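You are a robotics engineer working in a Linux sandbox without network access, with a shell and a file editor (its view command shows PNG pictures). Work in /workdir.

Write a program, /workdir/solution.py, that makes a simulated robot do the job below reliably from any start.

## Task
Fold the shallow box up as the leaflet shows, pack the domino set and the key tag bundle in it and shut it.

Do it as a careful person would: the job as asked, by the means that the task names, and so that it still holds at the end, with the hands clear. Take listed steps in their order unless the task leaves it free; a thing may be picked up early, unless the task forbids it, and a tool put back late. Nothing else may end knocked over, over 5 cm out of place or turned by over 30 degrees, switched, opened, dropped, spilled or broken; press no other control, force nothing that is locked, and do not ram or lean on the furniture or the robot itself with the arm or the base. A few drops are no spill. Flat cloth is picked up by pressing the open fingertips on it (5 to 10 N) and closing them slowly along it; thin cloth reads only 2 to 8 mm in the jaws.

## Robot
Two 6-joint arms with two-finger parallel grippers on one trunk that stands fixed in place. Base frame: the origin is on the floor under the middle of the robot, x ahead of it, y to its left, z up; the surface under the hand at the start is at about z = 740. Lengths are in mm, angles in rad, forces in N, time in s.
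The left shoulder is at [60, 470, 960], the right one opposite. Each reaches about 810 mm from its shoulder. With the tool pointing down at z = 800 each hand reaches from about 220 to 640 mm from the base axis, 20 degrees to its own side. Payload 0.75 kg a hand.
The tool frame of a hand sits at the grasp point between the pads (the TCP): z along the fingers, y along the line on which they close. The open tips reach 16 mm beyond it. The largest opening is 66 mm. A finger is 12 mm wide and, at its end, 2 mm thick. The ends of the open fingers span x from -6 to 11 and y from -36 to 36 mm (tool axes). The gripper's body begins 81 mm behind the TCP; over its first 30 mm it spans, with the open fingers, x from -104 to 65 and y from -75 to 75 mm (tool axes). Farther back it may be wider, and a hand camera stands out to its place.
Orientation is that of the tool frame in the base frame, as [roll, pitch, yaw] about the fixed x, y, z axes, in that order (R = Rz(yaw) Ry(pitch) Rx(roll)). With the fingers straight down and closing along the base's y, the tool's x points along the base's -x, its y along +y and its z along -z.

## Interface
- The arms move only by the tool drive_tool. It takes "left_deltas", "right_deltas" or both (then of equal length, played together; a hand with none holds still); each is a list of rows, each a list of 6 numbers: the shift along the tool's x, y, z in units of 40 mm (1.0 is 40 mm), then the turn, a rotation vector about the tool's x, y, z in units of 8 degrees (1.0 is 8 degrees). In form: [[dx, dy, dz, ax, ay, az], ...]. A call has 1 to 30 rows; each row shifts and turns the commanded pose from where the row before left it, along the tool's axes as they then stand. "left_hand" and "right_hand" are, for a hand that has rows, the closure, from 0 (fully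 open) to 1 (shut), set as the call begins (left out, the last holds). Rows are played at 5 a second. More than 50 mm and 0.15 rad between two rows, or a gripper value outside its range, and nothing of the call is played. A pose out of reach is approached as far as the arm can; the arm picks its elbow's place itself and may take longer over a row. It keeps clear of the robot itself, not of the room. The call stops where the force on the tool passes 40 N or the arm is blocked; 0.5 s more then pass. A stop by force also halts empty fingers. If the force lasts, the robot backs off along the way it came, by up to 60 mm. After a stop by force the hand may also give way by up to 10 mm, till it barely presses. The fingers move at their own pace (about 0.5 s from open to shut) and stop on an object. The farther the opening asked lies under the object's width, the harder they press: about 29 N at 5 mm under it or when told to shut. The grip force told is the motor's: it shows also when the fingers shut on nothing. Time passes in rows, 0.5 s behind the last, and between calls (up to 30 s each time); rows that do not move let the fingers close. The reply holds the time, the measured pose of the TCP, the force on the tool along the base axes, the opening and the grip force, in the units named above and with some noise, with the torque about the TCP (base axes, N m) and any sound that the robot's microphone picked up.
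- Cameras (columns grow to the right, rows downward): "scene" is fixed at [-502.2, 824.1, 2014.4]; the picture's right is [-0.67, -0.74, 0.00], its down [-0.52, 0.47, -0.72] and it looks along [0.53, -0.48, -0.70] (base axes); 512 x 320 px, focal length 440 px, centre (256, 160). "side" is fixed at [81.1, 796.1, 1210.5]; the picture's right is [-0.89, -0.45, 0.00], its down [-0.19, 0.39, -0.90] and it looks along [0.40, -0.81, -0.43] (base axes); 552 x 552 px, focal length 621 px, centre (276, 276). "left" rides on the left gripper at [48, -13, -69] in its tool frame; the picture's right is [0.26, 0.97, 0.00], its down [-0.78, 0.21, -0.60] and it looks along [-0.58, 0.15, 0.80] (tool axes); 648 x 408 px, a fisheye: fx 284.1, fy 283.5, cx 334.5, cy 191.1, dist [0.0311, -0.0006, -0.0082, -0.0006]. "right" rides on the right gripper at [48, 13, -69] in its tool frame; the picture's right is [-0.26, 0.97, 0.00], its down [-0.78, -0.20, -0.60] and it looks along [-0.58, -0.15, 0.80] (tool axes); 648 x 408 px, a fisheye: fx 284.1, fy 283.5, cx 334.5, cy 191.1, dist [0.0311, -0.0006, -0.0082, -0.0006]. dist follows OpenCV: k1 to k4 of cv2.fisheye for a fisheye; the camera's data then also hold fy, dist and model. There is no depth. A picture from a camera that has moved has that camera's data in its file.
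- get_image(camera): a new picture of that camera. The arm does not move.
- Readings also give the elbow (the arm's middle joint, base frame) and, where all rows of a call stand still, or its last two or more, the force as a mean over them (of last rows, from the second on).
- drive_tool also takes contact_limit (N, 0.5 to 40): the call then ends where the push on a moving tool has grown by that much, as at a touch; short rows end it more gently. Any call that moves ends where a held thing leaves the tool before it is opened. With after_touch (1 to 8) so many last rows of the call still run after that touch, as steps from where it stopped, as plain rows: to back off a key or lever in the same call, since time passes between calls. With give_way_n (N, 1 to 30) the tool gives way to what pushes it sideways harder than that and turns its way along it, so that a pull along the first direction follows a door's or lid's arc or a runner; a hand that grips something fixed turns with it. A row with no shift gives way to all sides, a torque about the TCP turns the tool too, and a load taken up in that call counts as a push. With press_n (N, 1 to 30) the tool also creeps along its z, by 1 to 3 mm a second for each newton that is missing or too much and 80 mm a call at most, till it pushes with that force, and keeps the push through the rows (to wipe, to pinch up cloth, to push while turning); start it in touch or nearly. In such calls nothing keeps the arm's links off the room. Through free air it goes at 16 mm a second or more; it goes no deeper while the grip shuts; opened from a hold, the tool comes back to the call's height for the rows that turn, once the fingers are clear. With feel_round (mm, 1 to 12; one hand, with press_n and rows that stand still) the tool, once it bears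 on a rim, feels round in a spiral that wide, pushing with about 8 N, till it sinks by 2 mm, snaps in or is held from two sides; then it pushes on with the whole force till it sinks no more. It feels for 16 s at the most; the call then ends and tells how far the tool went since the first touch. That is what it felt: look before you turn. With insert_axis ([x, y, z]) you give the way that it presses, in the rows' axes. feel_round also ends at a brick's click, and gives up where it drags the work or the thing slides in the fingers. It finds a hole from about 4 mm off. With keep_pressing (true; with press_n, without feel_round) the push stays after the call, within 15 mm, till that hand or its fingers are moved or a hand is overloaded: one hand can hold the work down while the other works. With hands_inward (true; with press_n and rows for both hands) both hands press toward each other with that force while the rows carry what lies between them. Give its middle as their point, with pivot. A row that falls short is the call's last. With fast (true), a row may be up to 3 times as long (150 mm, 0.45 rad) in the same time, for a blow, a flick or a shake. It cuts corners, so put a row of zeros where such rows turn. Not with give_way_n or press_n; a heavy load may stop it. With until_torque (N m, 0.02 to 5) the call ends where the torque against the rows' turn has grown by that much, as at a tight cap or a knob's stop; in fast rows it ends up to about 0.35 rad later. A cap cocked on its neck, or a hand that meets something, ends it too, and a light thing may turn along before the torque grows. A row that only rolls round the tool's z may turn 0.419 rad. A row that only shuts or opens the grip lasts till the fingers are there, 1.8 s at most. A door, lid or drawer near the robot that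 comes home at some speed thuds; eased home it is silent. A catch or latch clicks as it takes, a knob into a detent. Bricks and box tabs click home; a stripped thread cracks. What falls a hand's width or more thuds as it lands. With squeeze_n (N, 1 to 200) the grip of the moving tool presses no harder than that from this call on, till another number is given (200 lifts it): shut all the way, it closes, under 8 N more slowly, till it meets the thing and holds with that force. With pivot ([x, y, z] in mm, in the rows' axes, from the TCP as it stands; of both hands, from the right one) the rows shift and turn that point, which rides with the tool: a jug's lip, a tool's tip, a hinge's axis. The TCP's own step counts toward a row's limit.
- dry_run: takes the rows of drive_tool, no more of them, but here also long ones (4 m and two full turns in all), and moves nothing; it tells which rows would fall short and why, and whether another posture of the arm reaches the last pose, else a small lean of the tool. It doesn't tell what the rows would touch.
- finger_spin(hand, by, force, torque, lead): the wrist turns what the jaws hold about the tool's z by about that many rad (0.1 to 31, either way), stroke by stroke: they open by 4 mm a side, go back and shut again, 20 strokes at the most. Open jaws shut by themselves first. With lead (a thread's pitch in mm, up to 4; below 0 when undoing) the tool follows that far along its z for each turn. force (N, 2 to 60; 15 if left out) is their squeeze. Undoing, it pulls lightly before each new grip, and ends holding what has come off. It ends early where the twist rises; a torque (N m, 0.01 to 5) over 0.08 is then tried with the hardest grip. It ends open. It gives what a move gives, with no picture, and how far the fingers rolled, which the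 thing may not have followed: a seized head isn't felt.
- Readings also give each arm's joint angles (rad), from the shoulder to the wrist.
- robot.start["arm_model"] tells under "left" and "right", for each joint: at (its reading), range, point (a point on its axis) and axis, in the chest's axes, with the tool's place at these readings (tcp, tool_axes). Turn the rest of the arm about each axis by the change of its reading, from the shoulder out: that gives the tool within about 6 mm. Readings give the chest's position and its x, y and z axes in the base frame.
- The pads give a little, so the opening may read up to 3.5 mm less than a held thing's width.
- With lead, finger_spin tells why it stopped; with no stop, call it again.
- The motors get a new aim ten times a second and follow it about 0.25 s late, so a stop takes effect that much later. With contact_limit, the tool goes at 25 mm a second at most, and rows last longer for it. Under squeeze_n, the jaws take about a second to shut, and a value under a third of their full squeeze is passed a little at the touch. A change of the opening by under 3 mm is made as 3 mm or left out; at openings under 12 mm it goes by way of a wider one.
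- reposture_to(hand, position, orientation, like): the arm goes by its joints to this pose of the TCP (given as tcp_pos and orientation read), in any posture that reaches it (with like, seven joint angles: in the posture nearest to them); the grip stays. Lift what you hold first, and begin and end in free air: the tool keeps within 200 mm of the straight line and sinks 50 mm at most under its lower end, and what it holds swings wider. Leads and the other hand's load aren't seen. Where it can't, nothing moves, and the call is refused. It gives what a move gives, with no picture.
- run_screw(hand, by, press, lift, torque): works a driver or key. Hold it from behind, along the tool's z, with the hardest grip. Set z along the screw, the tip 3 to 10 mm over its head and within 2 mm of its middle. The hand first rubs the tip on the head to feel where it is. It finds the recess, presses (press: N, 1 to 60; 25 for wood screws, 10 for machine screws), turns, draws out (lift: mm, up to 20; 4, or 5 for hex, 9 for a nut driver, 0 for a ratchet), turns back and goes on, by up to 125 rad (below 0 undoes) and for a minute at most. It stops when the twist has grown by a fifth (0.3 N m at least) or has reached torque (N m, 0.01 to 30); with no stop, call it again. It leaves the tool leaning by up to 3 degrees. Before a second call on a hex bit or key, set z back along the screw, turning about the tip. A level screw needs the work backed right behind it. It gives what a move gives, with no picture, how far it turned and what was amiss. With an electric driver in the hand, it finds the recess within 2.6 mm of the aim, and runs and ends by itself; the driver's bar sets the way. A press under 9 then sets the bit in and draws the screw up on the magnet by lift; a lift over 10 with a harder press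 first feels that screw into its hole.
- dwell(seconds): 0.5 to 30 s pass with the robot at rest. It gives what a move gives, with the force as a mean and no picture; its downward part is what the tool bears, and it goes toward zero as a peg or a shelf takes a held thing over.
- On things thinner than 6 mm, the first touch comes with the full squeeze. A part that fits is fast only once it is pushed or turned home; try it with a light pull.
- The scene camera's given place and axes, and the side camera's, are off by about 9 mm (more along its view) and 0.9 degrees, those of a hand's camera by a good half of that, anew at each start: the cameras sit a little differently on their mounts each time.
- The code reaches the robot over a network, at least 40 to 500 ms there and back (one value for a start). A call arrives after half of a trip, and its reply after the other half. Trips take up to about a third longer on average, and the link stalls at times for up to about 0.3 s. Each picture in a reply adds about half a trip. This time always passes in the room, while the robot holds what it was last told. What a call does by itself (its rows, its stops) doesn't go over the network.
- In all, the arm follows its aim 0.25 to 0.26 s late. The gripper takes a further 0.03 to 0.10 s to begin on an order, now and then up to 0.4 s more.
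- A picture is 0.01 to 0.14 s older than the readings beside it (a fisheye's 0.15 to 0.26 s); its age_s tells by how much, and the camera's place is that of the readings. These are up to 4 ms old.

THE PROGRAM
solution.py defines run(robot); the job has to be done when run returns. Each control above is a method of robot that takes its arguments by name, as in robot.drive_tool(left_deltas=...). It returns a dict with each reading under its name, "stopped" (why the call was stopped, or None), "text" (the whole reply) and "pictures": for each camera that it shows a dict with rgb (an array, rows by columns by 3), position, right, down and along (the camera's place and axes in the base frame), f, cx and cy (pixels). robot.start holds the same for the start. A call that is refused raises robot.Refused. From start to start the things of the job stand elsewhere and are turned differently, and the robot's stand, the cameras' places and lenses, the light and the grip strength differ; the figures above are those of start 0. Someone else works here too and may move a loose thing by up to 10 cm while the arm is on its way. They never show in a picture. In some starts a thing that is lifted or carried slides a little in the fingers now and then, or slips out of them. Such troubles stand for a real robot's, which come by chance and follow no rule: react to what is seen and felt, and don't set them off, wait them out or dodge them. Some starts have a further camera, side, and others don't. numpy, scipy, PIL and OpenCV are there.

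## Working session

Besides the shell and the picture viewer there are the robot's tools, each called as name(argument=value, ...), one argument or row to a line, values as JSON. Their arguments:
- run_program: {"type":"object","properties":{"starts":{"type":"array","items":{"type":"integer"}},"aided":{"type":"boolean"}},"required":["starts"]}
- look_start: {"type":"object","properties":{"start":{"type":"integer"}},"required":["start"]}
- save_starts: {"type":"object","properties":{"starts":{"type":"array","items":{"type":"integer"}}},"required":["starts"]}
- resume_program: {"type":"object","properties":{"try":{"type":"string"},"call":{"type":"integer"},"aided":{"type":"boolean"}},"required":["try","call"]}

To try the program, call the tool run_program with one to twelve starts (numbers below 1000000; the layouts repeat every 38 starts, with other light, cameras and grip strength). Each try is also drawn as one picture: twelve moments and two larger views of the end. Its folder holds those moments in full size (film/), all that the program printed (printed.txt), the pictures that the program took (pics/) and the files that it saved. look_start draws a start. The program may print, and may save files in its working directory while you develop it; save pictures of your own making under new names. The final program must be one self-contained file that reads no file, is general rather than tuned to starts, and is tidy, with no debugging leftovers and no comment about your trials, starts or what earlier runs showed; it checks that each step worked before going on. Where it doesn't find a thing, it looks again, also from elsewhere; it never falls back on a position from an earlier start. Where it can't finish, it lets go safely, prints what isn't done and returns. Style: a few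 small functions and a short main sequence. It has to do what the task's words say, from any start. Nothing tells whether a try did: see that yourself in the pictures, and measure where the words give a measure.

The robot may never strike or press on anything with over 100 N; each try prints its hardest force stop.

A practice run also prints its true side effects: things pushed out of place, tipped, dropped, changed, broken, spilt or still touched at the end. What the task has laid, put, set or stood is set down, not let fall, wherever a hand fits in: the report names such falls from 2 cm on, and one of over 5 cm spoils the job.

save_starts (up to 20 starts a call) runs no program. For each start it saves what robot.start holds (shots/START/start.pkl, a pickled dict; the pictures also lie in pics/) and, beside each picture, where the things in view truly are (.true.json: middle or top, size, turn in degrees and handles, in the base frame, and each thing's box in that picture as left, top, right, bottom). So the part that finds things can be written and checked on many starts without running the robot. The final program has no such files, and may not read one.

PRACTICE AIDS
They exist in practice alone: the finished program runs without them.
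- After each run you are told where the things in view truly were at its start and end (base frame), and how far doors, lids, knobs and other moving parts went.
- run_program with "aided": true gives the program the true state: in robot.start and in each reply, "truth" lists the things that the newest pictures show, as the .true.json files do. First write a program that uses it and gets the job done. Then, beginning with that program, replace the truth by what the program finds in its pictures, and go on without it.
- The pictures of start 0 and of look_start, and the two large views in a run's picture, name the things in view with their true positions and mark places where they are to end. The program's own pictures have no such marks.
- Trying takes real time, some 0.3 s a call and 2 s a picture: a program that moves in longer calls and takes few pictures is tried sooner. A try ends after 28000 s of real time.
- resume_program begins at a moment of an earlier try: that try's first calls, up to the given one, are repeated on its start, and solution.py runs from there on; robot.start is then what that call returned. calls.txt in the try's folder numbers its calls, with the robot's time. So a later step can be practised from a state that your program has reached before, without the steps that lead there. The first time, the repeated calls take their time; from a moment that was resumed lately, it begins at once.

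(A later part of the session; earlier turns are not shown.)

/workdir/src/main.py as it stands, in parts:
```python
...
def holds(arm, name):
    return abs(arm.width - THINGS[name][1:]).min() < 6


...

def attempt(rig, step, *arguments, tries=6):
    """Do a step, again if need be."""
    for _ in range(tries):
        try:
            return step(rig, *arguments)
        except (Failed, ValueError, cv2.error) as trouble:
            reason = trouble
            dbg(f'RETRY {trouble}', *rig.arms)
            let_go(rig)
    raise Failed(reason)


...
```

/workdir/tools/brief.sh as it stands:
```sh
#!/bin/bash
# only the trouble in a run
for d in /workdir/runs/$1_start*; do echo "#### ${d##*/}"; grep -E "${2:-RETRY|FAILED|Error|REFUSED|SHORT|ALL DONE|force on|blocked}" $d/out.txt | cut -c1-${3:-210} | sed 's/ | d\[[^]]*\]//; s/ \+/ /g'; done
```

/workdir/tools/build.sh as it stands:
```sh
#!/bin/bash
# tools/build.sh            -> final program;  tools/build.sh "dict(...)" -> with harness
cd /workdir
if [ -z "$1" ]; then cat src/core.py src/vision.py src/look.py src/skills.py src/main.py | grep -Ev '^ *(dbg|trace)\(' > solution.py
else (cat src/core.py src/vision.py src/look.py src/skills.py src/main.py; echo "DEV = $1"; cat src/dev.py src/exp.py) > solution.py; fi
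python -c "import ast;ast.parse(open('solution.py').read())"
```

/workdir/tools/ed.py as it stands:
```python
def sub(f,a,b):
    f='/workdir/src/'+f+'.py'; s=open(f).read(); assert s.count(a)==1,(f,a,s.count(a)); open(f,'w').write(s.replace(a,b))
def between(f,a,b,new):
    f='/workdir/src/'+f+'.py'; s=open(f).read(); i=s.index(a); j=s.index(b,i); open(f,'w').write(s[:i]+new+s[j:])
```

```bash
cd /workdir && tools/brief.sh 086 "RETRY|FAILED|Error|REFUSED|SHORT|ALL DONE|force on|blocked|prise|^w[0-9]" 230
```

```text
#### 086_start17
w24 F[9,1,15] e[5,-3] w21 F[3,6,14] e[3,4] 200 at [423 -92 -3.8] 
w23 F[9,2,16] e[5,-2] w21 F[4,4,12] e[3,4] 233 at [411.9 -99.9 0.2] 
-31 -36 -30 -26 -28 -31 36 7.1/16 7.1/16 14 17 -7 -8 -28 4.8/27 b6.8 | 2.5/17 2.1/18 1.9/21 1.6/21 1.3/22 0.9/24 0.3/21 -1.0/23 267 prise 45 r[66,-58,0] e[-4,1,2] F[6,1,25] w49 RS48
-30 -33 -28 -15 -6 40 7.8/24 8.7/20 28 29 -9 -32 5.1/23 b4.4 | -3.0/18 302 prise 3 r[-69,-60,1] e[3,0,-3] F[-1,4,18] w47 
311 RETRY the flap slipped off the finger r[-69,-51,144] e[-1,0,4] F[-2,-2,0] w66 l[-115,494,250] e[0,0,0] F[0,0,-1] w0 
-29 -30 -31 -6 -1 37 8.1/22 9.3/22 27 30 -9 -31 5.2/23 b5.5 | -3.1/19 340 prise 3 r[-68,-60,2] e[3,0,-2] F[-2,3,19] w47 
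349 RETRY the flap slipped off the finger r[-68,-51,143] e[-1,0,3] F[-2,-1,0] w66 l[-114,495,250] e[0,0,0] F[0,0,0] w0 
-27 -30 -30 10 7 37 6.4/20 6.4/23 17 16 -1 -30 3.5/25 b5.5 | 2.7/23 2.5/23 2.2/23 1.9/25 1.6/25 1.3/24 0.6/23 -1.2/23 387 prise 45 r[-71,-64,0] e[-1,-2,-2] F[-6,4,22] w49 LS48
w22 F[6,4,12] e[3,3] 419 at [409.2 -101.3 1.2] 
-27 -28 -30 -26 37 8.5/22 10.2/22 28 -32 6.5/22 b6.3 | 5.9/20 5.5/23 5.3/23 5.2/23 4.9/25 4.5/23 4.1/24 3.5/23 447 prise 45 r[-5,-129,1] e[-2,3,-1] F[5,-5,22] w50 IW40 WT10
w15 F[-4,-8,18] e[-1,0] 630 at [416.8 -75.7 1.4] 
-26 -30 -22 -23 -19 30 9.3/14 9.3/17 19 -5 -26 7.2/23 b7.8 | 6.7/17 6.4/20 6.0/22 5.8/24 5.2/27 -6.5/25 656 prise 30 l[57,235,2] e[-8,0,-1] F[4,3,25] w35 RLW12
665 RETRY the flap slipped off the finger r[-116,-318,250] e[1,0,0] F[0,0,0] w0 l[-51,236,137] e[2,-1,-3] F[2,-1,0] w66 
-25 -20 -22 -25 -24 -6 35 7.5/14 7.5/14 20 20 13 14 -24 4.8/28 b4.8 | 3.9/18 3.6/20 3.2/23 2.8/24 2.3/23 1.3/22 -0.2/18 -1.0/26 705 prise 45 l[63,234,4] e[-4,-1,2] F[3,2,30] w40 RLW63
w16 F[-11,1,20] e[0,-2] w21 F[6,0,13] e[4,3] 751 at [406.4 -78.6 -0.2] 
-24 -25 -26 32 9.4/23 9.4/22 14 10 -25 5.2/26 b5.5 | 3.6/20 3.3/21 3.2/23 2.6/23 2.4/25 2.1/26 -3.9/20 776 prise 38 l[-64,238,2] e[2,1,-3] F[-2,-6,20] w37 LLW11
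785 RETRY the flap slipped off the finger r[-96,-321,250] e[1,0,0] F[0,0,0] w0 l[-61,235,137] e[1,0,-3] F[2,-2,0] w66 
-22 -25 -27 26 8.0/26 8.0/22 21 -28 5.8/20 b7.0 | 5.2/20 4.8/22 4.3/24 3.9/24 3.4/23 2.4/23 0.8/23 -1.1/23 818 prise 45 l[-65,239,3] e[0,1,-1] F[-6,-6,22] w40 LLW62
-24 -23 -22 23 10.3/21 10.3/24 15 -25 7.4/26 b6.6 | 6.5/19 6.1/21 5.7/25 5.5/23 5.0/23 4.6/24 3.8/23 2.2/22 856 prise 45 l[-3,276,3] e[-2,-2,-2] F[7,5,22] w42 LF51
w15 F[-2,-8,18] e[-2,1] 952 at [412.3 -20.7 -1.3] 
ALL DONE
#### 086_start33
106 RETRY the key tag bundle has slipped out of the hand r[17,-371,250] e[0,0,0] F[-1,0,0] w66 l[-142,453,87] e[0,0,0] F[1,0,-1] w0 
w24 F[8,2,14] e[4,-5] w19 F[-2,5,12] e[1,5] 183 at [404.7 -92.3 1.9] 
-28 -32 -32 -30 -32 28 8.5/14 8.5/15 10 7 -28 6.2/27 b6.2 | 5.3/17 5.0/20 4.4/23 4.1/23 3.6/24 3.0/21 -4.3/19 211 prise 38 r[64,-59,0] e[-6,-1,-1] F[6,1,19] w46 RS12
220 RETRY the flap slipped off the finger r[-54,-50,136] e[2,0,-4] F[2,2,-1] w66 l[-81,494,250] e[1,0,0] F[1,1,0] w0 
w18 F[-5,7,20] e[3,-2] 247 at [406.4 -95.5 1.8] 
-28 -35 -30 -29 -31 30 7.6/16 7.3/15 3 -28 5.3/28 b7.4 | 4.7/17 4.1/21 3.6/21 3.0/22 2.4/22 0.7/22 -0.8/19 -2.5/22 276 prise 45 r[64,-59,1] e[-5,1,1] F[6,-1,24] w47 RS66
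-25 -27 -30 -34 21 11.4/21 11.4/22 -15 9.1/23 b8.7 | 7.6/19 7.3/19 -4.0/20 308 prise 14 r[-63,-63,1] e[4,-2,-3] F[-1,4,20] w46 
317 RETRY the flap slipped off the finger r[-63,-50,135] e[-2,-1,-5] F[1,0,-1] w66 l[-90,495,251] e[0,0,1] F[1,0,0] w0 
-23 -26 -27 -26 37 8.5/24 8.5/22 19 -31 5.0/21 b4.9 | 4.4/20 4.1/21 3.6/23 -0.8/22 346 prise 19 r[-69,-61,2] e[3,-1,-2] F[-4,4,22] w49 LS4
355 RETRY the flap slipped off the finger r[-61,-50,136] e[1,0,-4] F[1,2,-1] w66 l[-90,496,251] e[0,0,1] F[0,0,0] w0 
-28 -28 -28 4 8 38 8.8/24 8.8/23 29 28 -29 6.7/23 b6.2 | 6.2/19 5.9/21 5.3/23 5.0/24 4.4/24 3.8/24 1.8/24 0.1/22 392 prise 45 r[-70,-63,1] e[0,-2,-3] F[-6,4,22] w50 LS54
-28 -29 -26 15 8.0/20 8.0/20 -11 -28 5.1/27 b5.4 | 4.5/19 4.2/22 4.2/23 3.9/23 3.9/23 3.4/24 3.1/23 2.2/23 431 prise 45 r[-5,-129,2] e[-3,4,-1] F[6,-5,22] w49 IW45 WT5
w18 F[-12,1,21] e[1,1] w16 F[1,-7,19] e[0,1] 627 at [407.9 -75.7 0.4] 
-23 -26 -27 -26 -1 35 11.2/14 11.2/24 -5 -5 -25 8.3/25 b6.9 | 7.7/17 7.4/19 6.8/21 6.5/20 6.0/24 -4.2/23 655 prise 30 l[58,236,1] e[-7,0,0] F[3,1,23] w37 RLW10
664 RETRY the flap slipped off the finger r[-101,-322,250] e[1,0,0] F[1,-1,0] w0 l[-52,235,136] e[1,-1,-4] F[1,-1,-1] w66 
w16 F[-8,0,18] e[1,-1] 691 at [413.9 -74.4 1.7] 
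-24 -28 -24 -24 25 9.7/14 9.7/20 3 1 -27 6.8/24 b6.9 | 6.0/18 5.4/20 5.1/24 4.5/24 3.9/24 3.1/23 1.6/19 -0.1/27 721 prise 45 l[61,234,2] e[-4,-1,1] F[4,0,29] w41 RLW64
w17 F[-7,4,17] e[3,-1] 753 at [416.4 -76.3 2.3] 
-26 -24 -24 10 34 7.1/21 7.1/24 16 16 -4 -28 3.1/25 b4.9 | 2.5/23 2.2/21 1.9/24 1.6/24 -3.0/24 778 prise 24 l[-64,238,2] e[3,1,-1] F[-4,-4,24] w38 LLW5
787 RETRY the flap slipped off the finger r[-118,-319,249] e[0,0,-1] F[0,0,0] w0 l[-61,235,136] e[0,0,-4] F[2,-2,-1] w66 
-25 -25 -24 10 33 8.3/22 8.3/22 22 -2 -31 5.4/19 b6.5 | 3.9/22 3.6/21 3.4/23 3.1/23 2.5/25 2.2/24 1.3/24 -1.6/23 822 prise 45 l[-67,239,1] e[-1,2,-2] F[-8,-4,23] w39 LLW52
-26 -21 -24 34 8.3/24 8.3/25 12 14 -22 5.7/24 b5.8 | 5.1/21 4.8/22 4.5/23 4.3/23 4.0/23 3.4/24 -5.3/22 860 prise 38 l[-6,274,0] e[-3,-5,-3] F[6,3,22] w35 LF11
869 RETRY the flap slipped off the finger r[-116,-318,251] e[0,0,2] F[0,0,0] w0 l[-59,237,137] e[1,-1,-3] F[1,-1,-1] w66 
-23 -25 -25 -5 31 7.4/23 7.4/23 21 22 22 -25 3.7/23 b4.6 | 3.1/23 2.5/24 2.2/22 1.9/24 1.6/26 1.1/24 0.5/23 -1.3/23 906 prise 45 l[-3,279,2] e[-2,-1,0] F[6,6,24] w39 LF60
w16 F[0,-8,17] e[0,0] 1001 at [412.3 -15.4 0.6] 
ALL DONE
```

```bash
cd /workdir && python - <<'E'
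exec(open('tools/ed.py').read())
sub('main','tries=6):','tries=8):')
E
rm -rf src_086; cp -r src src_086; tools/build.sh "dict(tries=8)"
```

```text
(no output)
```

run_program(
  starts=[29,2,3,4,5,6,8,10],
  aided=true,
)

```text
start 29: the program ran to its end; ended at 616 s after 590 calls; force stops 0; side effects: none; picture: runs/087_start29/film.png
truly, at the start (base frame, mm): shallow box middle [447.0, 23.0, 741.0], turned -157.0 degrees; domino set middle [490.0, -380.0, 753.0], turned 158.0 degrees; shallow box inside top [447.0, 21.0, 743.0], turned -157.0 degrees; key tag bundle middle [575.0, 338.0, 752.0], turned 1.0 degrees; shallow box inner wall middle [384.0, 173.0, 741.0], turned to 0.0 degrees (shut 90.0, open 0.0); shallow box wall top middle [395.0, 148.0, 741.0], turned to 0.0 degrees (shut 90.0, open 0.0); shallow box front wall middle [406.0, 121.0, 741.0], turned to -0.0 degrees (shut 90.0, open 0.0); shallow box right front ear middle [312.0, 83.0, 741.0], turned to -0.0 degrees (shut 90.0, open 0.0); shallow box left front ear middle [499.0, 161.0, 741.0], turned to -0.0 degrees (shut 90.0, open 0.0); shallow box right back ear middle [394.0, -114.0, 741.0], turned to 0.0 degrees (shut 90.0, open 0.0); shallow box right lid wing middle [444.0, -207.0, 741.0], turned to 0.0 degrees (shut 90.0, open 0.0); shallow box right side middle [353.0, -16.0, 741.0], turned to -0.0 degrees (shut 90.0, open 0.0); shallow box left side middle [540.0, 62.0, 741.0], turned to -0.0 degrees (shut 90.0, open 0.0); shallow box back wall middle [488.0, -76.0, 741.0], turned to -0.0 degrees (shut 90.0, open 0.0); shallow box lid middle [527.0, -169.0, 741.0], turned to 0.0 degrees (shut 90.0, open 0.0); shallow box lid flap middle [564.0,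 -259.0, 741.0], turned to 0.0 degrees (shut 90.0, open 0.0)
truly, at the end (base frame, mm): shallow box middle [395.0, 83.0, 742.0], turned -178.0 degrees; domino set middle [442.0, -430.0, 753.0], turned 180.0 degrees; shallow box inside top [395.0, 81.0, 743.0], turned -178.0 degrees; key tag bundle middle [443.0, 431.0, 752.0], turned 1.0 degrees; shallow box inner wall middle [390.0, 246.0, 742.0], turned to -0.0 degrees (shut 90.0, open 0.0); shallow box wall top middle [391.0, 218.0, 742.0], turned to 0.1 degrees (shut 90.0, open 0.0); shallow box lid flap middle [406.0, -222.0, 742.0], turned to 0.0 degrees (shut 90.0, open 0.0); shallow box right front ear middle [290.0, 187.0, 742.0], turned to 0.1 degrees (shut 90.0, open 0.0); shallow box front wall middle [392.0, 190.0, 742.0], turned to 0.0 degrees (shut 90.0, open 0.0); shallow box left front ear middle [490.0, 194.0, 753.0], turned to -0.2 degrees (shut 90.0, open 0.0); shallow box right lid wing middle [311.0, -131.0, 742.0], turned to 0.1 degrees (shut 90.0, open 0.0); shallow box lid middle [402.0, -125.0, 741.0], turned to 0.0 degrees (shut 90.0, open 0.0); shallow box right side middle [294.0, 80.0, 742.0], turned to 0.0 degrees (shut 90.0, open 0.0); shallow box left lid wing middle [494.0, -125.0, 742.0], turned to 0.2 degrees (shut 90.0, open 0.0); shallow box left side middle [494.0, 86.0, 753.0], turned to 28.4 degrees (shut 90.0, open 0.0)
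truly, parts that move: shallow box inner wall turns from 90 (shut) to 0 (open) degrees: 0 at the start, 0 to 0 on the way, -0 at the end; shallow box wall top turns from 90 (shut) to 0 (open) degrees: 0 at the start, 0 to 0.2 on the way, 0.1 at the end; shallow box front wall turns from 90 (shut) to 0 (open) degrees: -0 at the start, -0 to 0.1 on the way, 0 at the end; shallow box right front ear turns from 90 (shut) to 0 (open) degrees: -0 at the start, -0 to 0.1 on the way, 0.1 at the end; shallow box left front ear turns from 90 (shut) to 0 (open) degrees: -0 at the start, -0.2 to -0 on the way, -0.2 at the end; shallow box right back ear turns from 90 (shut) to 0 (open) degrees: 0 at the start, 0 to 0 on the way, 0 at the end; shallow box right lid wing turns from 90 (shut) to 0 (open) degrees: 0 at the start, 0 to 0.1 on the way, 0.1 at the end; shallow box right side turns from 90 (shut) to 0 (open) degrees: -0 at the start, -0 to -0 on the way, 0 at the end
FAILED 589 the flap slipped off the finger
590 failed l[-69,-317,249] e[2,2,-1] F[2,0,0] w66 r[-105,481,250] e[0,0,0] F[0,0,0] w0  
real 555

start 2: the program ran to its end; ended at 1296 s after 947 calls; force stops 0; side effects: none; picture: runs/087_start2/film.png
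truly, at the start (base frame, mm): shallow box middle [380.0, -26.0, 741.0], turned -8.0 degrees; domino set middle [491.0, -379.0, 753.0], turned 122.0 degrees; shallow box inside top [380.0, -24.0, 743.0], turned -8.0 degrees; key tag bundle middle [554.0, 394.0, 752.0], turned 36.0 degrees; shallow box left back ear middle [295.0, 94.0, 741.0], turned to 0.0 degrees (shut 90.0, open 0.0); shallow box left lid wing middle [320.0, 196.0, 741.0], turned to 0.0 degrees (shut 90.0, open 0.0); shallow box left front ear middle [264.0, -118.0, 741.0], turned to -0.0 degrees (shut 90.0, open 0.0); shallow box back wall middle [395.0, 80.0, 741.0], turned to -0.0 degrees (shut 90.0, open 0.0); shallow box lid middle [410.0, 180.0, 741.0], turned to 0.0 degrees (shut 90.0, open 0.0); shallow box left side middle [279.0, -11.0, 741.0], turned to -0.0 degrees (shut 90.0, open 0.0); shallow box front wall middle [365.0, -132.0, 741.0], turned to -0.0 degrees (shut 90.0, open 0.0); shallow box wall top middle [361.0, -160.0, 741.0], turned to -0.0 degrees (shut 90.0, open 0.0); shallow box inner wall middle [357.0, -187.0, 741.0], turned to 0.0 degrees (shut 90.0, open 0.0); shallow box right back ear middle [496.0, 65.0, 741.0], turned to 0.0 degrees (shut 90.0, open 0.0); shallow box right lid wing middle [501.0, 170.0, 741.0], turned to 0.0 degrees (shut 90.0, open 0.0); shallow box lid flap middle [424.0, 276.0, 741.0], turned to 0.0 degrees (shut 90.0, open 0.0)
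truly, at the end (base frame, mm): shallow box middle [417.0, -16.0, 741.0], turned 1.0 degrees; domino set middle [418.0, -40.0, 756.0], turned -178.0 degrees; shallow box inside top [417.0, -15.0, 743.0], turned 1.0 degrees; key tag bundle middle [418.0, 19.0, 755.0], turned 1.0 degrees; shallow box wall top middle [419.0, -95.0, 792.0], turned to 87.5 degrees (shut 90.0, open 0.0); shallow box front wall middle [419.0, -98.0, 767.0], turned to 89.4 degrees (shut 90.0, open 0.0); shallow box inner wall middle [419.0, -91.0, 767.0], turned to 91.6 degrees (shut 90.0, open 0.0); shallow box lid flap middle [419.0, -87.0, 770.0], turned to 87.1 degrees (shut 90.0, open 0.0); shallow box left back ear middle [367.0, 60.0, 767.0], turned to 92.1 degrees (shut 90.0, open 0.0); shallow box back wall middle [415.0, 66.0, 767.0], turned to 87.7 degrees (shut 90.0, open 0.0); shallow box right back ear middle [464.0, 62.0, 766.0], turned to 92.4 degrees (shut 90.0, open 0.0); shallow box left side middle [340.0, -18.0, 767.0], turned to 89.7 degrees (shut 90.0, open 0.0); shallow box left lid wing middle [348.0, -14.0, 772.0], turned to 99.5 degrees (shut 90.0, open 0.0)
truly, parts that move: shallow box left back ear turns from 90 (shut) to 0 (open) degrees: 0 at the start, -75 to 172 on the way, 92.1 at the end; shallow box left lid wing turns from 90 (shut) to 0 (open) degrees: 0 at the start, 0 to 166.5 on the way, 99.5 at the end; shallow box left front ear turns from 90 (shut) to 0 (open) degrees: -0 at the start, -75.1 to 149.3 on the way, 89.6 at the end; shallow box back wall turns from 90 (shut) to 0 (open) degrees: -0 at the start, -0.1 to 90.9 on the way, 87.7 at the end; shallow box lid turns from 90 (shut) to 0 (open) degrees: 0 at the start, -0.2 to 92.6 on the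 way, 92.6 at the end; shallow box left side turns from 90 (shut) to 0 (open) degrees: -0 at the start, -0 to 159.8 on the way, 89.7 at the end; shallow box front wall turns from 90 (shut) to 0 (open) degrees: -0 at the start, -0.1 to 90.5 on the way, 89.4 at the end; shallow box wall top turns from 90 (shut) to 0 (open) degrees: -0 at the start, -0 to 97.6 on the way, 87.5 at the end
946 at [415.7 -21.8 1] back=87 lid=92 | d[-0.1 -1.7 0.7] LF87
ALL DONE
real 1576

start 3: the program ran to its end; ended at 1389 s after 1077 calls; force stops 0; side effects: none; picture: runs/087_start3/film.png
truly, at the start (base frame, mm): shallow box middle [431.0, -98.0, 741.0], turned -1.0 degrees; domino set middle [525.0, -395.0, 753.0], turned -78.0 degrees; shallow box inside top [431.0, -96.0, 743.0], turned -1.0 degrees; key tag bundle middle [453.0, 314.0, 752.0], turned -81.0 degrees; shallow box left back ear middle [331.0, 10.0, 741.0], turned to 0.0 degrees (shut 90.0, open 0.0); shallow box left lid wing middle [343.0, 115.0, 741.0], turned to 0.0 degrees (shut 90.0, open 0.0); shallow box inner wall middle [428.0, -261.0, 741.0], turned to 0.0 degrees (shut 90.0, open 0.0); shallow box wall top middle [429.0, -233.0, 741.0], turned to -0.0 degrees (shut 90.0, open 0.0); shallow box back wall middle [432.0, 9.0, 741.0], turned to -0.0 degrees (shut 90.0, open 0.0); shallow box lid middle [434.0, 110.0, 741.0], turned to 0.0 degrees (shut 90.0, open 0.0); shallow box front wall middle [429.0, -205.0, 741.0], turned to -0.0 degrees (shut 90.0, open 0.0); shallow box left front ear middle [328.0, -204.0, 741.0], turned to -0.0 degrees (shut 90.0, open 0.0); shallow box right front ear middle [531.0, -207.0, 741.0], turned to -0.0 degrees (shut 90.0, open 0.0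); shallow box left side middle [329.0, -96.0, 741.0], turned to -0.0 degrees (shut 90.0, open 0.0); shallow box lid flap middle [435.0, 207.0, 741.0], turned to 0.0 degrees (shut 90.0, open 0.0); shallow box right lid wing middle [525.0, 112.0, 741.0], turned to 0.0 degrees (shut 90.0, open 0.0)
truly, at the end (base frame, mm): shallow box middle [414.0, -15.0, 741.0], turned 0.0 degrees; domino set middle [415.0, -41.0, 756.0], turned 1.0 degrees; shallow box inside top [414.0, -13.0, 743.0], turned 0.0 degrees; key tag bundle middle [415.0, 19.0, 755.0], turned 0.0 degrees; shallow box wall top middle [414.0, -93.0, 792.0], turned to 86.6 degrees (shut 90.0, open 0.0); shallow box front wall middle [414.0, -97.0, 767.0], turned to 89.4 degrees (shut 90.0, open 0.0); shallow box inner wall middle [414.0, -89.0, 767.0], turned to 92.5 degrees (shut 90.0, open 0.0); shallow box lid flap middle [414.0, -85.0, 767.0], turned to 86.1 degrees (shut 90.0, open 0.0); shallow box right front ear middle [461.0, -93.0, 767.0], turned to 89.6 degrees (shut 90.0, open 0.0); shallow box left back ear middle [365.0, 63.0, 767.0], turned to 91.7 degrees (shut 90.0, open 0.0); shallow box back wall middle [414.0, 68.0, 767.0], turned to 87.8 degrees (shut 90.0, open 0.0); shallow box right back ear middle [462.0, 63.0, 767.0], turned to 91.6 degrees (shut 90.0, open 0.0)
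truly, parts that move: shallow box left back ear turns from 90 (shut) to 0 (open) degrees: 0 at the start, -76.2 to 172 on the way, 91.7 at the end; shallow box left lid wing turns from 90 (shut) to 0 (open) degrees: 0 at the start, 0 to 164.5 on the way, 98.2 at the end; shallow box inner wall turns from 90 (shut) to 0 (open) degrees: 0 at the start, -0.4 to 109.5 on the way, 92.5 at the end; shallow box wall top turns from 90 (shut) to 0 (open) degrees: -0 at the start, -0 to 96.5 on the way, 86.6 at the end; shallow box back wall turns from 90 (shut) to 0 (open) degrees: -0 at the start, -0.1 to 90.9 on the way, 87.8 at the end; shallow box lid turns from 90 (shut) to 0 (open) degrees: 0 at the start, -0.3 to 93.6 on the way, 93.6 at the end; shallow box front wall turns from 90 (shut) to 0 (open) degrees: -0 at the start, -0.1 to 90.5 on the way, 89.4 at the end; shallow box left front ear turns from 90 (shut) to 0 (open) degrees: -0 at the start, -76.3 to 149.3 on the way, 89.6 at the end
1076 at [413.3 -18.3 -0.2] back=85 lid=92 | d[0.3 -1.1 -0.2] LF86
ALL DONE
real 1606

start 4: the program ran to its end; ended at 653 s after 595 calls; force stops 0; side effects: none; picture: runs/087_start4/film.png
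truly, at the start (base frame, mm): shallow box middle [449.0, -52.0, 741.0], turned 30.0 degrees; domino set middle [594.0, -366.0, 753.0], turned 17.0 degrees; shallow box inside top [449.0, -50.0, 743.0], turned 30.0 degrees; key tag bundle middle [475.0, 363.0, 752.0], turned -111.0 degrees; shallow box right lid wing middle [424.0, 177.0, 741.0], turned to 0.0 degrees (shut 90.0, open 0.0); shallow box lid middle [346.0, 129.0, 741.0], turned to -0.0 degrees (shut 90.0, open 0.0); shallow box lid flap middle [298.0, 213.0, 741.0], turned to 0.0 degrees (shut 90.0, open 0.0); shallow box back wall middle [396.0, 41.0, 741.0], turned to -0.0 degrees (shut 90.0, open 0.0); shallow box right back ear middle [485.0, 91.0, 741.0], turned to 0.0 degrees (shut 90.0, open 0.0); shallow box left lid wing middle [265.0, 87.0, 741.0], turned to 0.0 degrees (shut 90.0, open 0.0); shallow box left side middle [361.0, -102.0, 741.0], turned to -0.0 degrees (shut 90.0, open 0.0); shallow box left front ear middle [414.0, -195.0, 741.0], turned to -0.0 degrees (shut 90.0, open 0.0); shallow box left back ear middle [309.0, -10.0, 741.0], turned to 0.0 degrees (shut 90.0, open 0.0); shallow box front wall middle [502.0, -144.0, 741.0], turned to -0.0 degrees (shut 90.0, open 0.0); shallow box right side middle [538.0, -1.0, 741.0], turned to -0.0 degrees (shut 90.0, open 0.0); shallow box wall top middle [516.0, -169.0, 741.0], turned to -0.0 degrees (shut 90.0, open 0.0)
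truly, at the end (base frame, mm): shallow box middle [406.0, -101.0, 742.0], turned -1.0 degrees; domino set middle [594.0, -366.0, 753.0], turned 17.0 degrees; shallow box inside top [406.0, -99.0, 743.0], turned -1.0 degrees; key tag bundle middle [436.0, 430.0, 752.0], turned -180.0 degrees; shallow box inner wall middle [403.0, -264.0, 742.0], turned to -0.0 degrees (shut 90.0, open 0.0); shallow box wall top middle [404.0, -236.0, 742.0], turned to 0.1 degrees (shut 90.0, open 0.0); shallow box left front ear middle [303.0, -206.0, 742.0], turned to 0.1 degrees (shut 90.0, open 0.0); shallow box front wall middle [404.0, -208.0, 742.0], turned to 0.1 degrees (shut 90.0, open 0.0); shallow box lid flap middle [412.0, 204.0, 742.0], turned to 0.1 degrees (shut 90.0, open 0.0); shallow box right front ear middle [503.0, -210.0, 753.0], turned to -0.3 degrees (shut 90.0, open 0.0); shallow box left lid wing middle [319.0, 112.0, 742.0], turned to 0.1 degrees (shut 90.0, open 0.0); shallow box left side middle [305.0, -99.0, 742.0], turned to 0.0 degrees (shut 90.0, open 0.0); shallow box lid middle [410.0, 107.0, 742.0], turned to -0.0 degrees (shut 90.0, open 0.0); shallow box right side middle [505.0, -103.0, 754.0], turned to 28.8 degrees (shut 90.0, open 0.0); shallow box right lid wing middle [501.0, 109.0, 742.0], turned to 0.1 degrees (shut 90.0, open 0.0)
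truly, parts that move: shallow box right lid wing turns from 90 (shut) to 0 (open) degrees: 0 at the start, 0 to 0.1 on the way, 0.1 at the end; shallow box lid turns from 90 (shut) to 0 (open) degrees: -0 at the start, -0 to -0 on the way, -0 at the end; shallow box lid flap turns from 90 (shut) to 0 (open) degrees: 0 at the start, 0 to 0.1 on the way, 0.1 at the end; shallow box back wall turns from 90 (shut) to 0 (open) degrees: -0 at the start, -0 to -0 on the way, 0 at the end; shallow box right back ear turns from 90 (shut) to 0 (open) degrees: 0 at the start, -0.2 to 0 on the way, -0.2 at the end; shallow box left lid wing turns from 90 (shut) to 0 (open) degrees: 0 at the start, 0 to 0.1 on the way, 0.1 at the end; shallow box left side turns from 90 (shut) to 0 (open) degrees: -0 at the start, -0 to -0 on the way, 0 at the end; shallow box left front ear turns from 90 (shut) to 0 (open) degrees: -0 at the start, -0 to 0.1 on the way, 0.1 at the end
FAILED 594 the flap slipped off the finger
595 failed r[-91,-298,249] e[2,1,-1] F[3,0,1] w66 l[-114,501,251] e[0,0,0] F[-1,0,0] w0  
real 593

start 5: the program ran to its end; ended at 1357 s after 1068 calls; force stops 0; side effects: none; picture: runs/087_start5/film.png
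truly, at the start (base frame, mm): shallow box middle [452.0, -153.0, 741.0], turned 15.0 degrees; domino set middle [411.0, -473.0, 753.0], turned -146.0 degrees; shallow box inside top [451.0, -151.0, 743.0], turned 15.0 degrees; key tag bundle middle [492.0, 309.0, 752.0], turned 12.0 degrees; shallow box left front ear middle [381.0, -283.0, 741.0], turned to -0.0 degrees (shut 90.0, open 0.0); shallow box front wall middle [479.0, -256.0, 741.0], turned to -0.0 degrees (shut 90.0, open 0.0); shallow box wall top middle [486.0, -284.0, 741.0], turned to -0.0 degrees (shut 90.0, open 0.0); shallow box inner wall middle [493.0, -311.0, 741.0], turned to 0.0 degrees (shut 90.0, open 0.0); shallow box left side middle [353.0, -179.0, 741.0], turned to -0.0 degrees (shut 90.0, open 0.0); shallow box left lid wing middle [310.0, 28.0, 741.0], turned to 0.0 degrees (shut 90.0, open 0.0); shallow box right front ear middle [577.0, -231.0, 741.0], turned to -0.0 degrees (shut 90.0, open 0.0); shallow box left back ear middle [327.0, -76.0, 741.0], turned to 0.0 degrees (shut 90.0, open 0.0); shallow box lid middle [399.0, 48.0, 741.0], turned to 0.0 degrees (shut 90.0, open 0.0); shallow box right side middle [550.0, -127.0, 741.0], turned to -0.0 degrees (shut 90.0, open 0.0); shallow box back wall middle [425.0, -50.0, 741.0], turned to -0.0 degrees (shut 90.0, open 0.0); shallow box lid flap middle [375.0, 142.0, 741.0], turned to 0.0 degrees (shut 90.0, open 0.0)
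truly, at the end (base frame, mm): shallow box middle [412.0, -19.0, 741.0], turned -2.0 degrees; domino set middle [410.0, -42.0, 756.0], turned 179.0 degrees; shallow box inside top [412.0, -17.0, 743.0], turned -2.0 degrees; key tag bundle middle [416.0, 14.0, 755.0], turned -3.0 degrees; shallow box wall top middle [409.0, -97.0, 792.0], turned to 87.4 degrees (shut 90.0, open 0.0); shallow box front wall middle [409.0, -101.0, 767.0], turned to 89.4 degrees (shut 90.0, open 0.0); shallow box inner wall middle [410.0, -94.0, 767.0], turned to 91.7 degrees (shut 90.0, open 0.0); shallow box lid flap middle [410.0, -89.0, 767.0], turned to 85.9 degrees (shut 90.0, open 0.0); shallow box right front ear middle [457.0, -99.0, 767.0], turned to 89.6 degrees (shut 90.0, open 0.0); shallow box left back ear middle [366.0, 60.0, 767.0], turned to 91.7 degrees (shut 90.0, open 0.0); shallow box back wall middle [414.0, 64.0, 767.0], turned to 87.8 degrees (shut 90.0, open 0.0); shallow box right back ear middle [463.0, 57.0, 766.0], turned to 91.8 degrees (shut 90.0, open 0.0)
truly, parts that move: shallow box left front ear turns from 90 (shut) to 0 (open) degrees: -0 at the start, -77 to 147.2 on the way, 89.6 at the end; shallow box front wall turns from 90 (shut) to 0 (open) degrees: -0 at the start, -0.1 to 90.5 on the way, 89.4 at the end; shallow box wall top turns from 90 (shut) to 0 (open) degrees: -0 at the start, -0 to 97.4 on the way, 87.4 at the end; shallow box inner wall turns from 90 (shut) to 0 (open) degrees: 0 at the start, -0.3 to 109.2 on the way, 91.7 at the end; shallow box left side turns from 90 (shut) to 0 (open) degrees: -0 at the start, -0 to 160.4 on the way, 89.9 at the end; shallow box left lid wing turns from 90 (shut) to 0 (open) degrees: 0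 at the start, 0 to 163.3 on the way, 97.5 at the end; shallow box right front ear turns from 90 (shut) to 0 (open) degrees: -0 at the start, -78.2 to 147.9 on the way, 89.6 at the end; shallow box left back ear turns from 90 (shut) to 0 (open) degrees: 0 at the start, -76.9 to 172 on the way, 91.7 at the end
1067 at [412.3 -15.3 -1.4] back=90 lid=88 | d[-2.1 1.6 0.6] LF86
ALL DONE
real 1645

start 6: the program ran to its end; ended at 1152 s after 918 calls; force stops 0; side effects: none; picture: runs/087_start6/film.png
truly, at the start (base frame, mm): shallow box middle [488.0, -3.0, 741.0], turned 8.0 degrees; domino set middle [556.0, -305.0, 753.0], turned -32.0 degrees; shallow box inside top [488.0, -1.0, 743.0], turned 8.0 degrees; key tag bundle middle [474.0, 393.0, 752.0], turned 135.0 degrees; shallow box left front ear middle [403.0, -124.0, 741.0], turned to -0.0 degrees (shut 90.0, open 0.0); shallow box left side middle [387.0, -18.0, 741.0], turned to -0.0 degrees (shut 90.0, open 0.0); shallow box left lid wing middle [366.0, 193.0, 741.0], turned to 0.0 degrees (shut 90.0, open 0.0); shallow box left back ear middle [372.0, 88.0, 741.0], turned to 0.0 degrees (shut 90.0, open 0.0); shallow box front wall middle [504.0, -108.0, 741.0], turned to -0.0 degrees (shut 90.0, open 0.0); shallow box wall top middle [508.0, -136.0, 741.0], turned to -0.0 degrees (shut 90.0, open 0.0); shallow box lid middle [457.0, 203.0, 741.0], turned to 0.0 degrees (shut 90.0, open 0.0); shallow box inner wall middle [512.0, -164.0, 741.0], turned to 0.0 degrees (shut 90.0, open 0.0); shallow box back wall middle [472.0, 103.0, 741.0], turned to -0.0 degrees (shut 90.0, open 0.0); shallow box lid flap middle [443.0, 299.0, 741.0], turned to 0.0 degrees (shut 90.0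, open 0.0); shallow box right lid wing middle [547.0, 220.0, 741.0], turned to 0.0 degrees (shut 90.0, open 0.0); shallow box right front ear middle [604.0, -94.0, 741.0], turned to -0.0 degrees (shut 90.0, open 0.0)
truly, at the end (base frame, mm): shallow box middle [406.0, -28.0, 741.0], turned -1.0 degrees; domino set middle [407.0, -52.0, 756.0], turned -1.0 degrees; shallow box inside top [406.0, -26.0, 743.0], turned -1.0 degrees; key tag bundle middle [405.0, 7.0, 755.0], turned 179.0 degrees; shallow box wall top middle [404.0, -106.0, 792.0], turned to 88.0 degrees (shut 90.0, open 0.0); shallow box front wall middle [404.0, -110.0, 767.0], turned to 89.4 degrees (shut 90.0, open 0.0); shallow box inner wall middle [405.0, -102.0, 767.0], turned to 91.1 degrees (shut 90.0, open 0.0); shallow box lid flap middle [405.0, -98.0, 766.0], turned to 85.9 degrees (shut 90.0, open 0.0); shallow box left back ear middle [360.0, 51.0, 767.0], turned to 91.9 degrees (shut 90.0, open 0.0); shallow box back wall middle [408.0, 55.0, 767.0], turned to 87.8 degrees (shut 90.0, open 0.0); shallow box right back ear middle [457.0, 48.0, 766.0], turned to 91.9 degrees (shut 90.0, open 0.0); shallow box left side middle [330.0, -26.0, 767.0], turned to 89.9 degrees (shut 90.0, open 0.0); shallow box lid middle [407.0, -21.0, 789.0], turned to 93.9 degrees (shut 90.0, open 0.0); shallow box left lid wing middle [337.0, -22.0, 770.0], turned to 98.8 degrees (shut 90.0, open 0.0)
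truly, parts that move: shallow box left front ear turns from 90 (shut) to 0 (open) degrees: -0 at the start, -75.6 to 147.7 on the way, 89.6 at the end; shallow box left side turns from 90 (shut) to 0 (open) degrees: -0 at the start, -0 to 159.9 on the way, 89.9 at the end; shallow box left lid wing turns from 90 (shut) to 0 (open) degrees: 0 at the start, 0 to 165.6 on the way, 98.8 at the end; shallow box left back ear turns from 90 (shut) to 0 (open) degrees: 0 at the start, -75.6 to 172 on the way, 91.9 at the end; shallow box front wall turns from 90 (shut) to 0 (open) degrees: -0 at the start, -0.3 to 90.5 on the way, 89.4 at the end; shallow box wall top turns from 90 (shut) to 0 (open) degrees: -0 at the start, -0 to 97.6 on the way, 88 at the end; shallow box lid turns from 90 (shut) to 0 (open) degrees: 0 at the start, -0.3 to 93.9 on the way, 93.9 at the end; shallow box inner wall turns from 90 (shut) to 0 (open) degrees: 0 at the start, 0 to 109 on the way, 91.1 at the end
917 at [403.5 -21 -0.9] back=88 lid=90 | d[0.1 1.4 -0.9] LF86 lid94
ALL DONE
real 1412

start 8: the program ran to its end; ended at 1369 s after 896 calls; force stops 0; side effects: none; picture: runs/087_start8/film.png
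truly, at the start (base frame, mm): shallow box middle [400.0, -129.0, 741.0], turned 21.0 degrees; domino set middle [395.0, -466.0, 753.0], turned 86.0 degrees; shallow box inside top [399.0, -128.0, 743.0], turned 21.0 degrees; key tag bundle middle [574.0, 262.0, 752.0], turned -58.0 degrees; shallow box lid middle [326.0, 66.0, 741.0], turned to -0.0 degrees (shut 90.0, open 0.0); shallow box back wall middle [362.0, -29.0, 741.0], turned to -0.0 degrees (shut 90.0, open 0.0); shallow box right lid wing middle [410.0, 101.0, 741.0], turned to 0.0 degrees (shut 90.0, open 0.0); shallow box left lid wing middle [239.0, 36.0, 741.0], turned to 0.0 degrees (shut 90.0, open 0.0); shallow box right back ear middle [457.0, 6.0, 741.0], turned to 0.0 degrees (shut 90.0, open 0.0); shallow box lid flap middle [292.0, 156.0, 741.0], turned to 0.0 degrees (shut 90.0, open 0.0); shallow box left back ear middle [267.0, -66.0, 741.0], turned to 0.0 degrees (shut 90.0, open 0.0); shallow box right side middle [495.0, -93.0, 741.0], turned to -0.0 degrees (shut 90.0, open 0.0); shallow box left side middle [304.0, -165.0, 741.0], turned to 0.0 degrees (shut 90.0, open 0.0); shallow box inner wall middle [457.0, -282.0, 741.0], turned to -0.0 degrees (shut 90.0, open 0.0); shallow box left front ear middle [343.0, -266.0, 741.0], turned to -0.0 degrees (shut 90.0, open 0.0); shallow box wall top middle [447.0, -256.0, 741.0], turned to -0.0 degrees (shut 90.0, open 0.0)
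truly, at the end (base frame, mm): shallow box middle [416.0, -15.0, 741.0], turned 1.0 degrees; domino set middle [416.0, -38.0, 756.0], turned 1.0 degrees; shallow box inside top [416.0, -13.0, 743.0], turned 1.0 degrees; key tag bundle middle [415.0, 19.0, 755.0], turned 1.0 degrees; shallow box wall top middle [416.0, -93.0, 792.0], turned to 87.4 degrees (shut 90.0, open 0.0); shallow box front wall middle [416.0, -97.0, 767.0], turned to 89.4 degrees (shut 90.0, open 0.0); shallow box inner wall middle [416.0, -90.0, 767.0], turned to 91.8 degrees (shut 90.0, open 0.0); shallow box lid flap middle [416.0, -85.0, 766.0], turned to 86.0 degrees (shut 90.0, open 0.0); shallow box right front ear middle [464.0, -93.0, 767.0], turned to 89.6 degrees (shut 90.0, open 0.0); shallow box left back ear middle [366.0, 62.0, 767.0], turned to 92.0 degrees (shut 90.0, open 0.0); shallow box back wall middle [415.0, 68.0, 767.0], turned to 88.0 degrees (shut 90.0, open 0.0); shallow box right back ear middle [464.0, 63.0, 767.0], turned to 91.7 degrees (shut 90.0, open 0.0)
truly, parts that move: shallow box lid turns from 90 (shut) to 0 (open) degrees: -0 at the start, -0.2 to 93.8 on the way, 93.8 at the end; shallow box back wall turns from 90 (shut) to 0 (open) degrees: -0 at the start, -0.4 to 90.9 on the way, 88 at the end; shallow box right lid wing turns from 90 (shut) to 0 (open) degrees: 0 at the start, 0 to 169.7 on the way, 101.2 at the end; shallow box left lid wing turns from 90 (shut) to 0 (open) degrees: 0 at the start, 0 to 165.8 on the way, 99 at the end; shallow box right back ear turns from 90 (shut) to 0 (open) degrees: 0 at the start, -78.3 to 172 on the way, 91.7 at the end; shallow box lid flap turns from 90 (shut) to 0 (open) degrees: 0 at the start, 0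 to 111.8 on the way, 86 at the end; shallow box left back ear turns from 90 (shut) to 0 (open) degrees: 0 at the start, -76.7 to 172 on the way, 92 at the end; shallow box right side turns from 90 (shut) to 0 (open) degrees: -0 at the start, -0 to 160.8 on the way, 89.6 at the end
895 at [412.5 -15.8 0.6] back=88 lid=90 | d[-0.6 1 0.3] LF86 lid94
ALL DONE
real 1611

start 10: the program ran to its end; ended at 1418 s after 977 calls; force stops 0; side effects: none; picture: runs/087_start10/film.png
truly, at the start (base frame, mm): shallow box middle [455.0, -137.0, 741.0], turned 3.0 degrees; domino set middle [467.0, -433.0, 753.0], turned -119.0 degrees; shallow box inside top [455.0, -135.0, 743.0], turned 3.0 degrees; key tag bundle middle [423.0, 266.0, 752.0], turned 46.0 degrees; shallow box left lid wing middle [352.0, 69.0, 741.0], turned to 0.0 degrees (shut 90.0, open 0.0); shallow box left back ear middle [348.0, -37.0, 741.0], turned to 0.0 degrees (shut 90.0, open 0.0); shallow box inner wall middle [465.0, -300.0, 741.0], turned to 0.0 degrees (shut 90.0, open 0.0); shallow box lid middle [443.0, 71.0, 741.0], turned to 0.0 degrees (shut 90.0, open 0.0); shallow box wall top middle [463.0, -272.0, 741.0], turned to -0.0 degrees (shut 90.0, open 0.0); shallow box left front ear middle [360.0, -250.0, 741.0], turned to -0.0 degrees (shut 90.0, open 0.0); shallow box front wall middle [461.0, -243.0, 741.0], turned to -0.0 degrees (shut 90.0, open 0.0); shallow box back wall middle [449.0, -30.0, 741.0], turned to -0.0 degrees (shut 90.0, open 0.0); shallow box lid flap middle [438.0, 168.0, 741.0], turned to 0.0 degrees (shut 90.0, open 0.0); shallow box right lid wing middle [534.0, 80.0, 741.0], turned to 0.0 degrees (shut 90.0, open 0.0); shallow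 box left side middle [354.0, -143.0, 741.0], turned to -0.0 degrees (shut 90.0, open 0.0); shallow box right front ear middle [563.0, -238.0, 741.0], turned to -0.0 degrees (shut 90.0, open 0.0)
truly, at the end (base frame, mm): shallow box middle [407.0, -26.0, 741.0], turned 0.0 degrees; domino set middle [405.0, -50.0, 756.0], turned 180.0 degrees; shallow box inside top [407.0, -24.0, 743.0], turned 0.0 degrees; key tag bundle middle [409.0, 8.0, 755.0], turned 0.0 degrees; shallow box wall top middle [407.0, -105.0, 792.0], turned to 87.1 degrees (shut 90.0, open 0.0); shallow box front wall middle [406.0, -108.0, 767.0], turned to 89.4 degrees (shut 90.0, open 0.0); shallow box inner wall middle [407.0, -101.0, 767.0], turned to 92.1 degrees (shut 90.0, open 0.0); shallow box lid flap middle [407.0, -97.0, 765.0], turned to 86.4 degrees (shut 90.0, open 0.0); shallow box right front ear middle [454.0, -105.0, 767.0], turned to 89.6 degrees (shut 90.0, open 0.0); shallow box left back ear middle [359.0, 52.0, 767.0], turned to 91.7 degrees (shut 90.0, open 0.0); shallow box back wall middle [408.0, 56.0, 767.0], turned to 88.6 degrees (shut 90.0, open 0.0); shallow box right back ear middle [456.0, 50.0, 767.0], turned to 92.5 degrees (shut 90.0, open 0.0); shallow box left side middle [331.0, -25.0, 767.0], turned to 89.6 degrees (shut 90.0, open 0.0); shallow box lid middle [407.0, -20.0, 789.0], turned to 93.6 degrees (shut 90.0, open 0.0); shallow box left lid wing middle [338.0, -22.0, 770.0], turned to 98.8 degrees (shut 90.0, open 0.0)
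truly, parts that move: shallow box left lid wing turns from 90 (shut) to 0 (open) degrees: 0 at the start, 0 to 165.6 on the way, 98.8 at the end; shallow box left back ear turns from 90 (shut) to 0 (open) degrees: 0 at the start, -78.6 to 172 on the way, 91.7 at the end; shallow box inner wall turns from 90 (shut) to 0 (open) degrees: 0 at the start, 0 to 109.3 on the way, 92.1 at the end; shallow box lid turns from 90 (shut) to 0 (open) degrees: 0 at the start, -0.3 to 93.6 on the way, 93.6 at the end; shallow box wall top turns from 90 (shut) to 0 (open) degrees: -0 at the start, -0 to 97 on the way, 87.1 at the end; shallow box left front ear turns from 90 (shut) to 0 (open) degrees: -0 at the start, -78.6 to 146.3 on the way, 89.6 at the end; shallow box front wall turns from 90 (shut) to 0 (open) degrees: -0 at the start, -0.1 to 90.5 on the way, 89.4 at the end; shallow box back wall turns from 90 (shut) to 0 (open) degrees: -0 at the start, -0.1 to 90.9 on the way, 88.6 at the end
964 at [402.6 -26.2 -0.5] back=86 lid=91 | d[-1.2 -1.9 -0.8] lid94
ALL DONE
real 1665
```

```bash
cd /workdir && tools/brief.sh 087 "RETRY|FAILED|Error|REFUSED|ALL DONE|force on|blocked" 70
```

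```text
#### 087_start10
592 RETRY the flap slipped off the finger r[-103,-304,250] e[0,0,0] F[
723 REFUSED reposture_to it found no way there; nothing moved
723 RETRY refused: it found no way there; nothing moved r[-15,159,116]
726 REFUSED reposture_to it found no way there; nothing moved
727 REFUSED reposture_to it found no way there; nothing moved
727 REFUSED reposture_to it found no way there; nothing moved
727 RETRY refused: it found no way there; nothing moved r[-14,160,122]
729 REFUSED reposture_to it found no way there; nothing moved
730 REFUSED reposture_to it found no way there; nothing moved
730 REFUSED reposture_to it found no way there; nothing moved
730 RETRY refused: it found no way there; nothing moved r[-14,161,124]
732 REFUSED reposture_to it found no way there; nothing moved
733 REFUSED reposture_to it found no way there; nothing moved
733 REFUSED reposture_to it found no way there; nothing moved
733 RETRY refused: it found no way there; nothing moved r[-14,161,126]
735 REFUSED reposture_to it found no way there; nothing moved
737 REFUSED reposture_to it found no way there; nothing moved
737 RETRY refused: it found no way there; nothing moved r[-14,161,126]
ALL DONE
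#### 087_start2
ALL DONE
#### 087_start29
239 RETRY the flap slipped off the finger l[-53,-51,136] e[2,0,-4] F[3
281 RETRY the flap slipped off the finger l[-53,-53,135] e[1,0,-5] F[1
352 RETRY the flap slipped off the finger l[-56,-51,136] e[1,0,-4] F[2
393 RETRY the flap slipped off the finger l[-56,-52,136] e[1,0,-4] F[2
450 RETRY the flap slipped off the finger l[-55,-51,136] e[1,0,-4] F[2
491 RETRY the flap slipped off the finger l[-55,-50,135] e[0,0,-5] F[2
548 RETRY the flap slipped off the finger l[-55,-52,136] e[1,-1,-4] F[
585 RETRY the flap slipped off the finger l[-55,-51,136] e[1,0,-4] F[3
FAILED 589 the flap slipped off the finger
#### 087_start3
216 RETRY the flap slipped off the finger r[-55,-51,136] e[1,-1,-4] F[
589 RETRY the flap slipped off the finger r[-114,-322,250] e[1,0,0] F[
705 RETRY the flap slipped off the finger r[-96,-321,249] e[0,0,-1] F[
ALL DONE
#### 087_start4
225 RETRY the flap slipped off the finger r[-52,-51,136] e[2,1,-4] F[2
289 RETRY the flap slipped off the finger r[-55,-50,137] e[2,1,-3] F[1
327 RETRY the flap slipped off the finger r[-55,-50,136] e[1,-1,-4] F[
386 RETRY the flap slipped off the finger r[-56,-51,137] e[2,0,-3] F[1
426 RETRY the flap slipped off the finger r[-55,-51,136] e[1,-1,-4] F[
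496 RETRY the flap slipped off the finger r[-55,-51,136] e[1,-1,-4] F[
533 RETRY the flap slipped off the finger r[-52,-52,137] e[1,0,-3] F[1
591 RETRY the flap slipped off the finger r[-55,-49,137] e[2,0,-3] F[3
FAILED 594 the flap slipped off the finger
#### 087_start5
233 RETRY the flap slipped off the finger r[-52,-52,136] e[1,1,-4] F[3
952 RETRY the key tag bundle is not between the fingers r[-87,-388,249
ALL DONE
#### 087_start6
89 RETRY the domino set has slipped out of the hand r[-111,-423,88] e[
156 RETRY the key tag bundle is not between the fingers r[-236,-370,24
ALL DONE
#### 087_start8
ALL DONE
```

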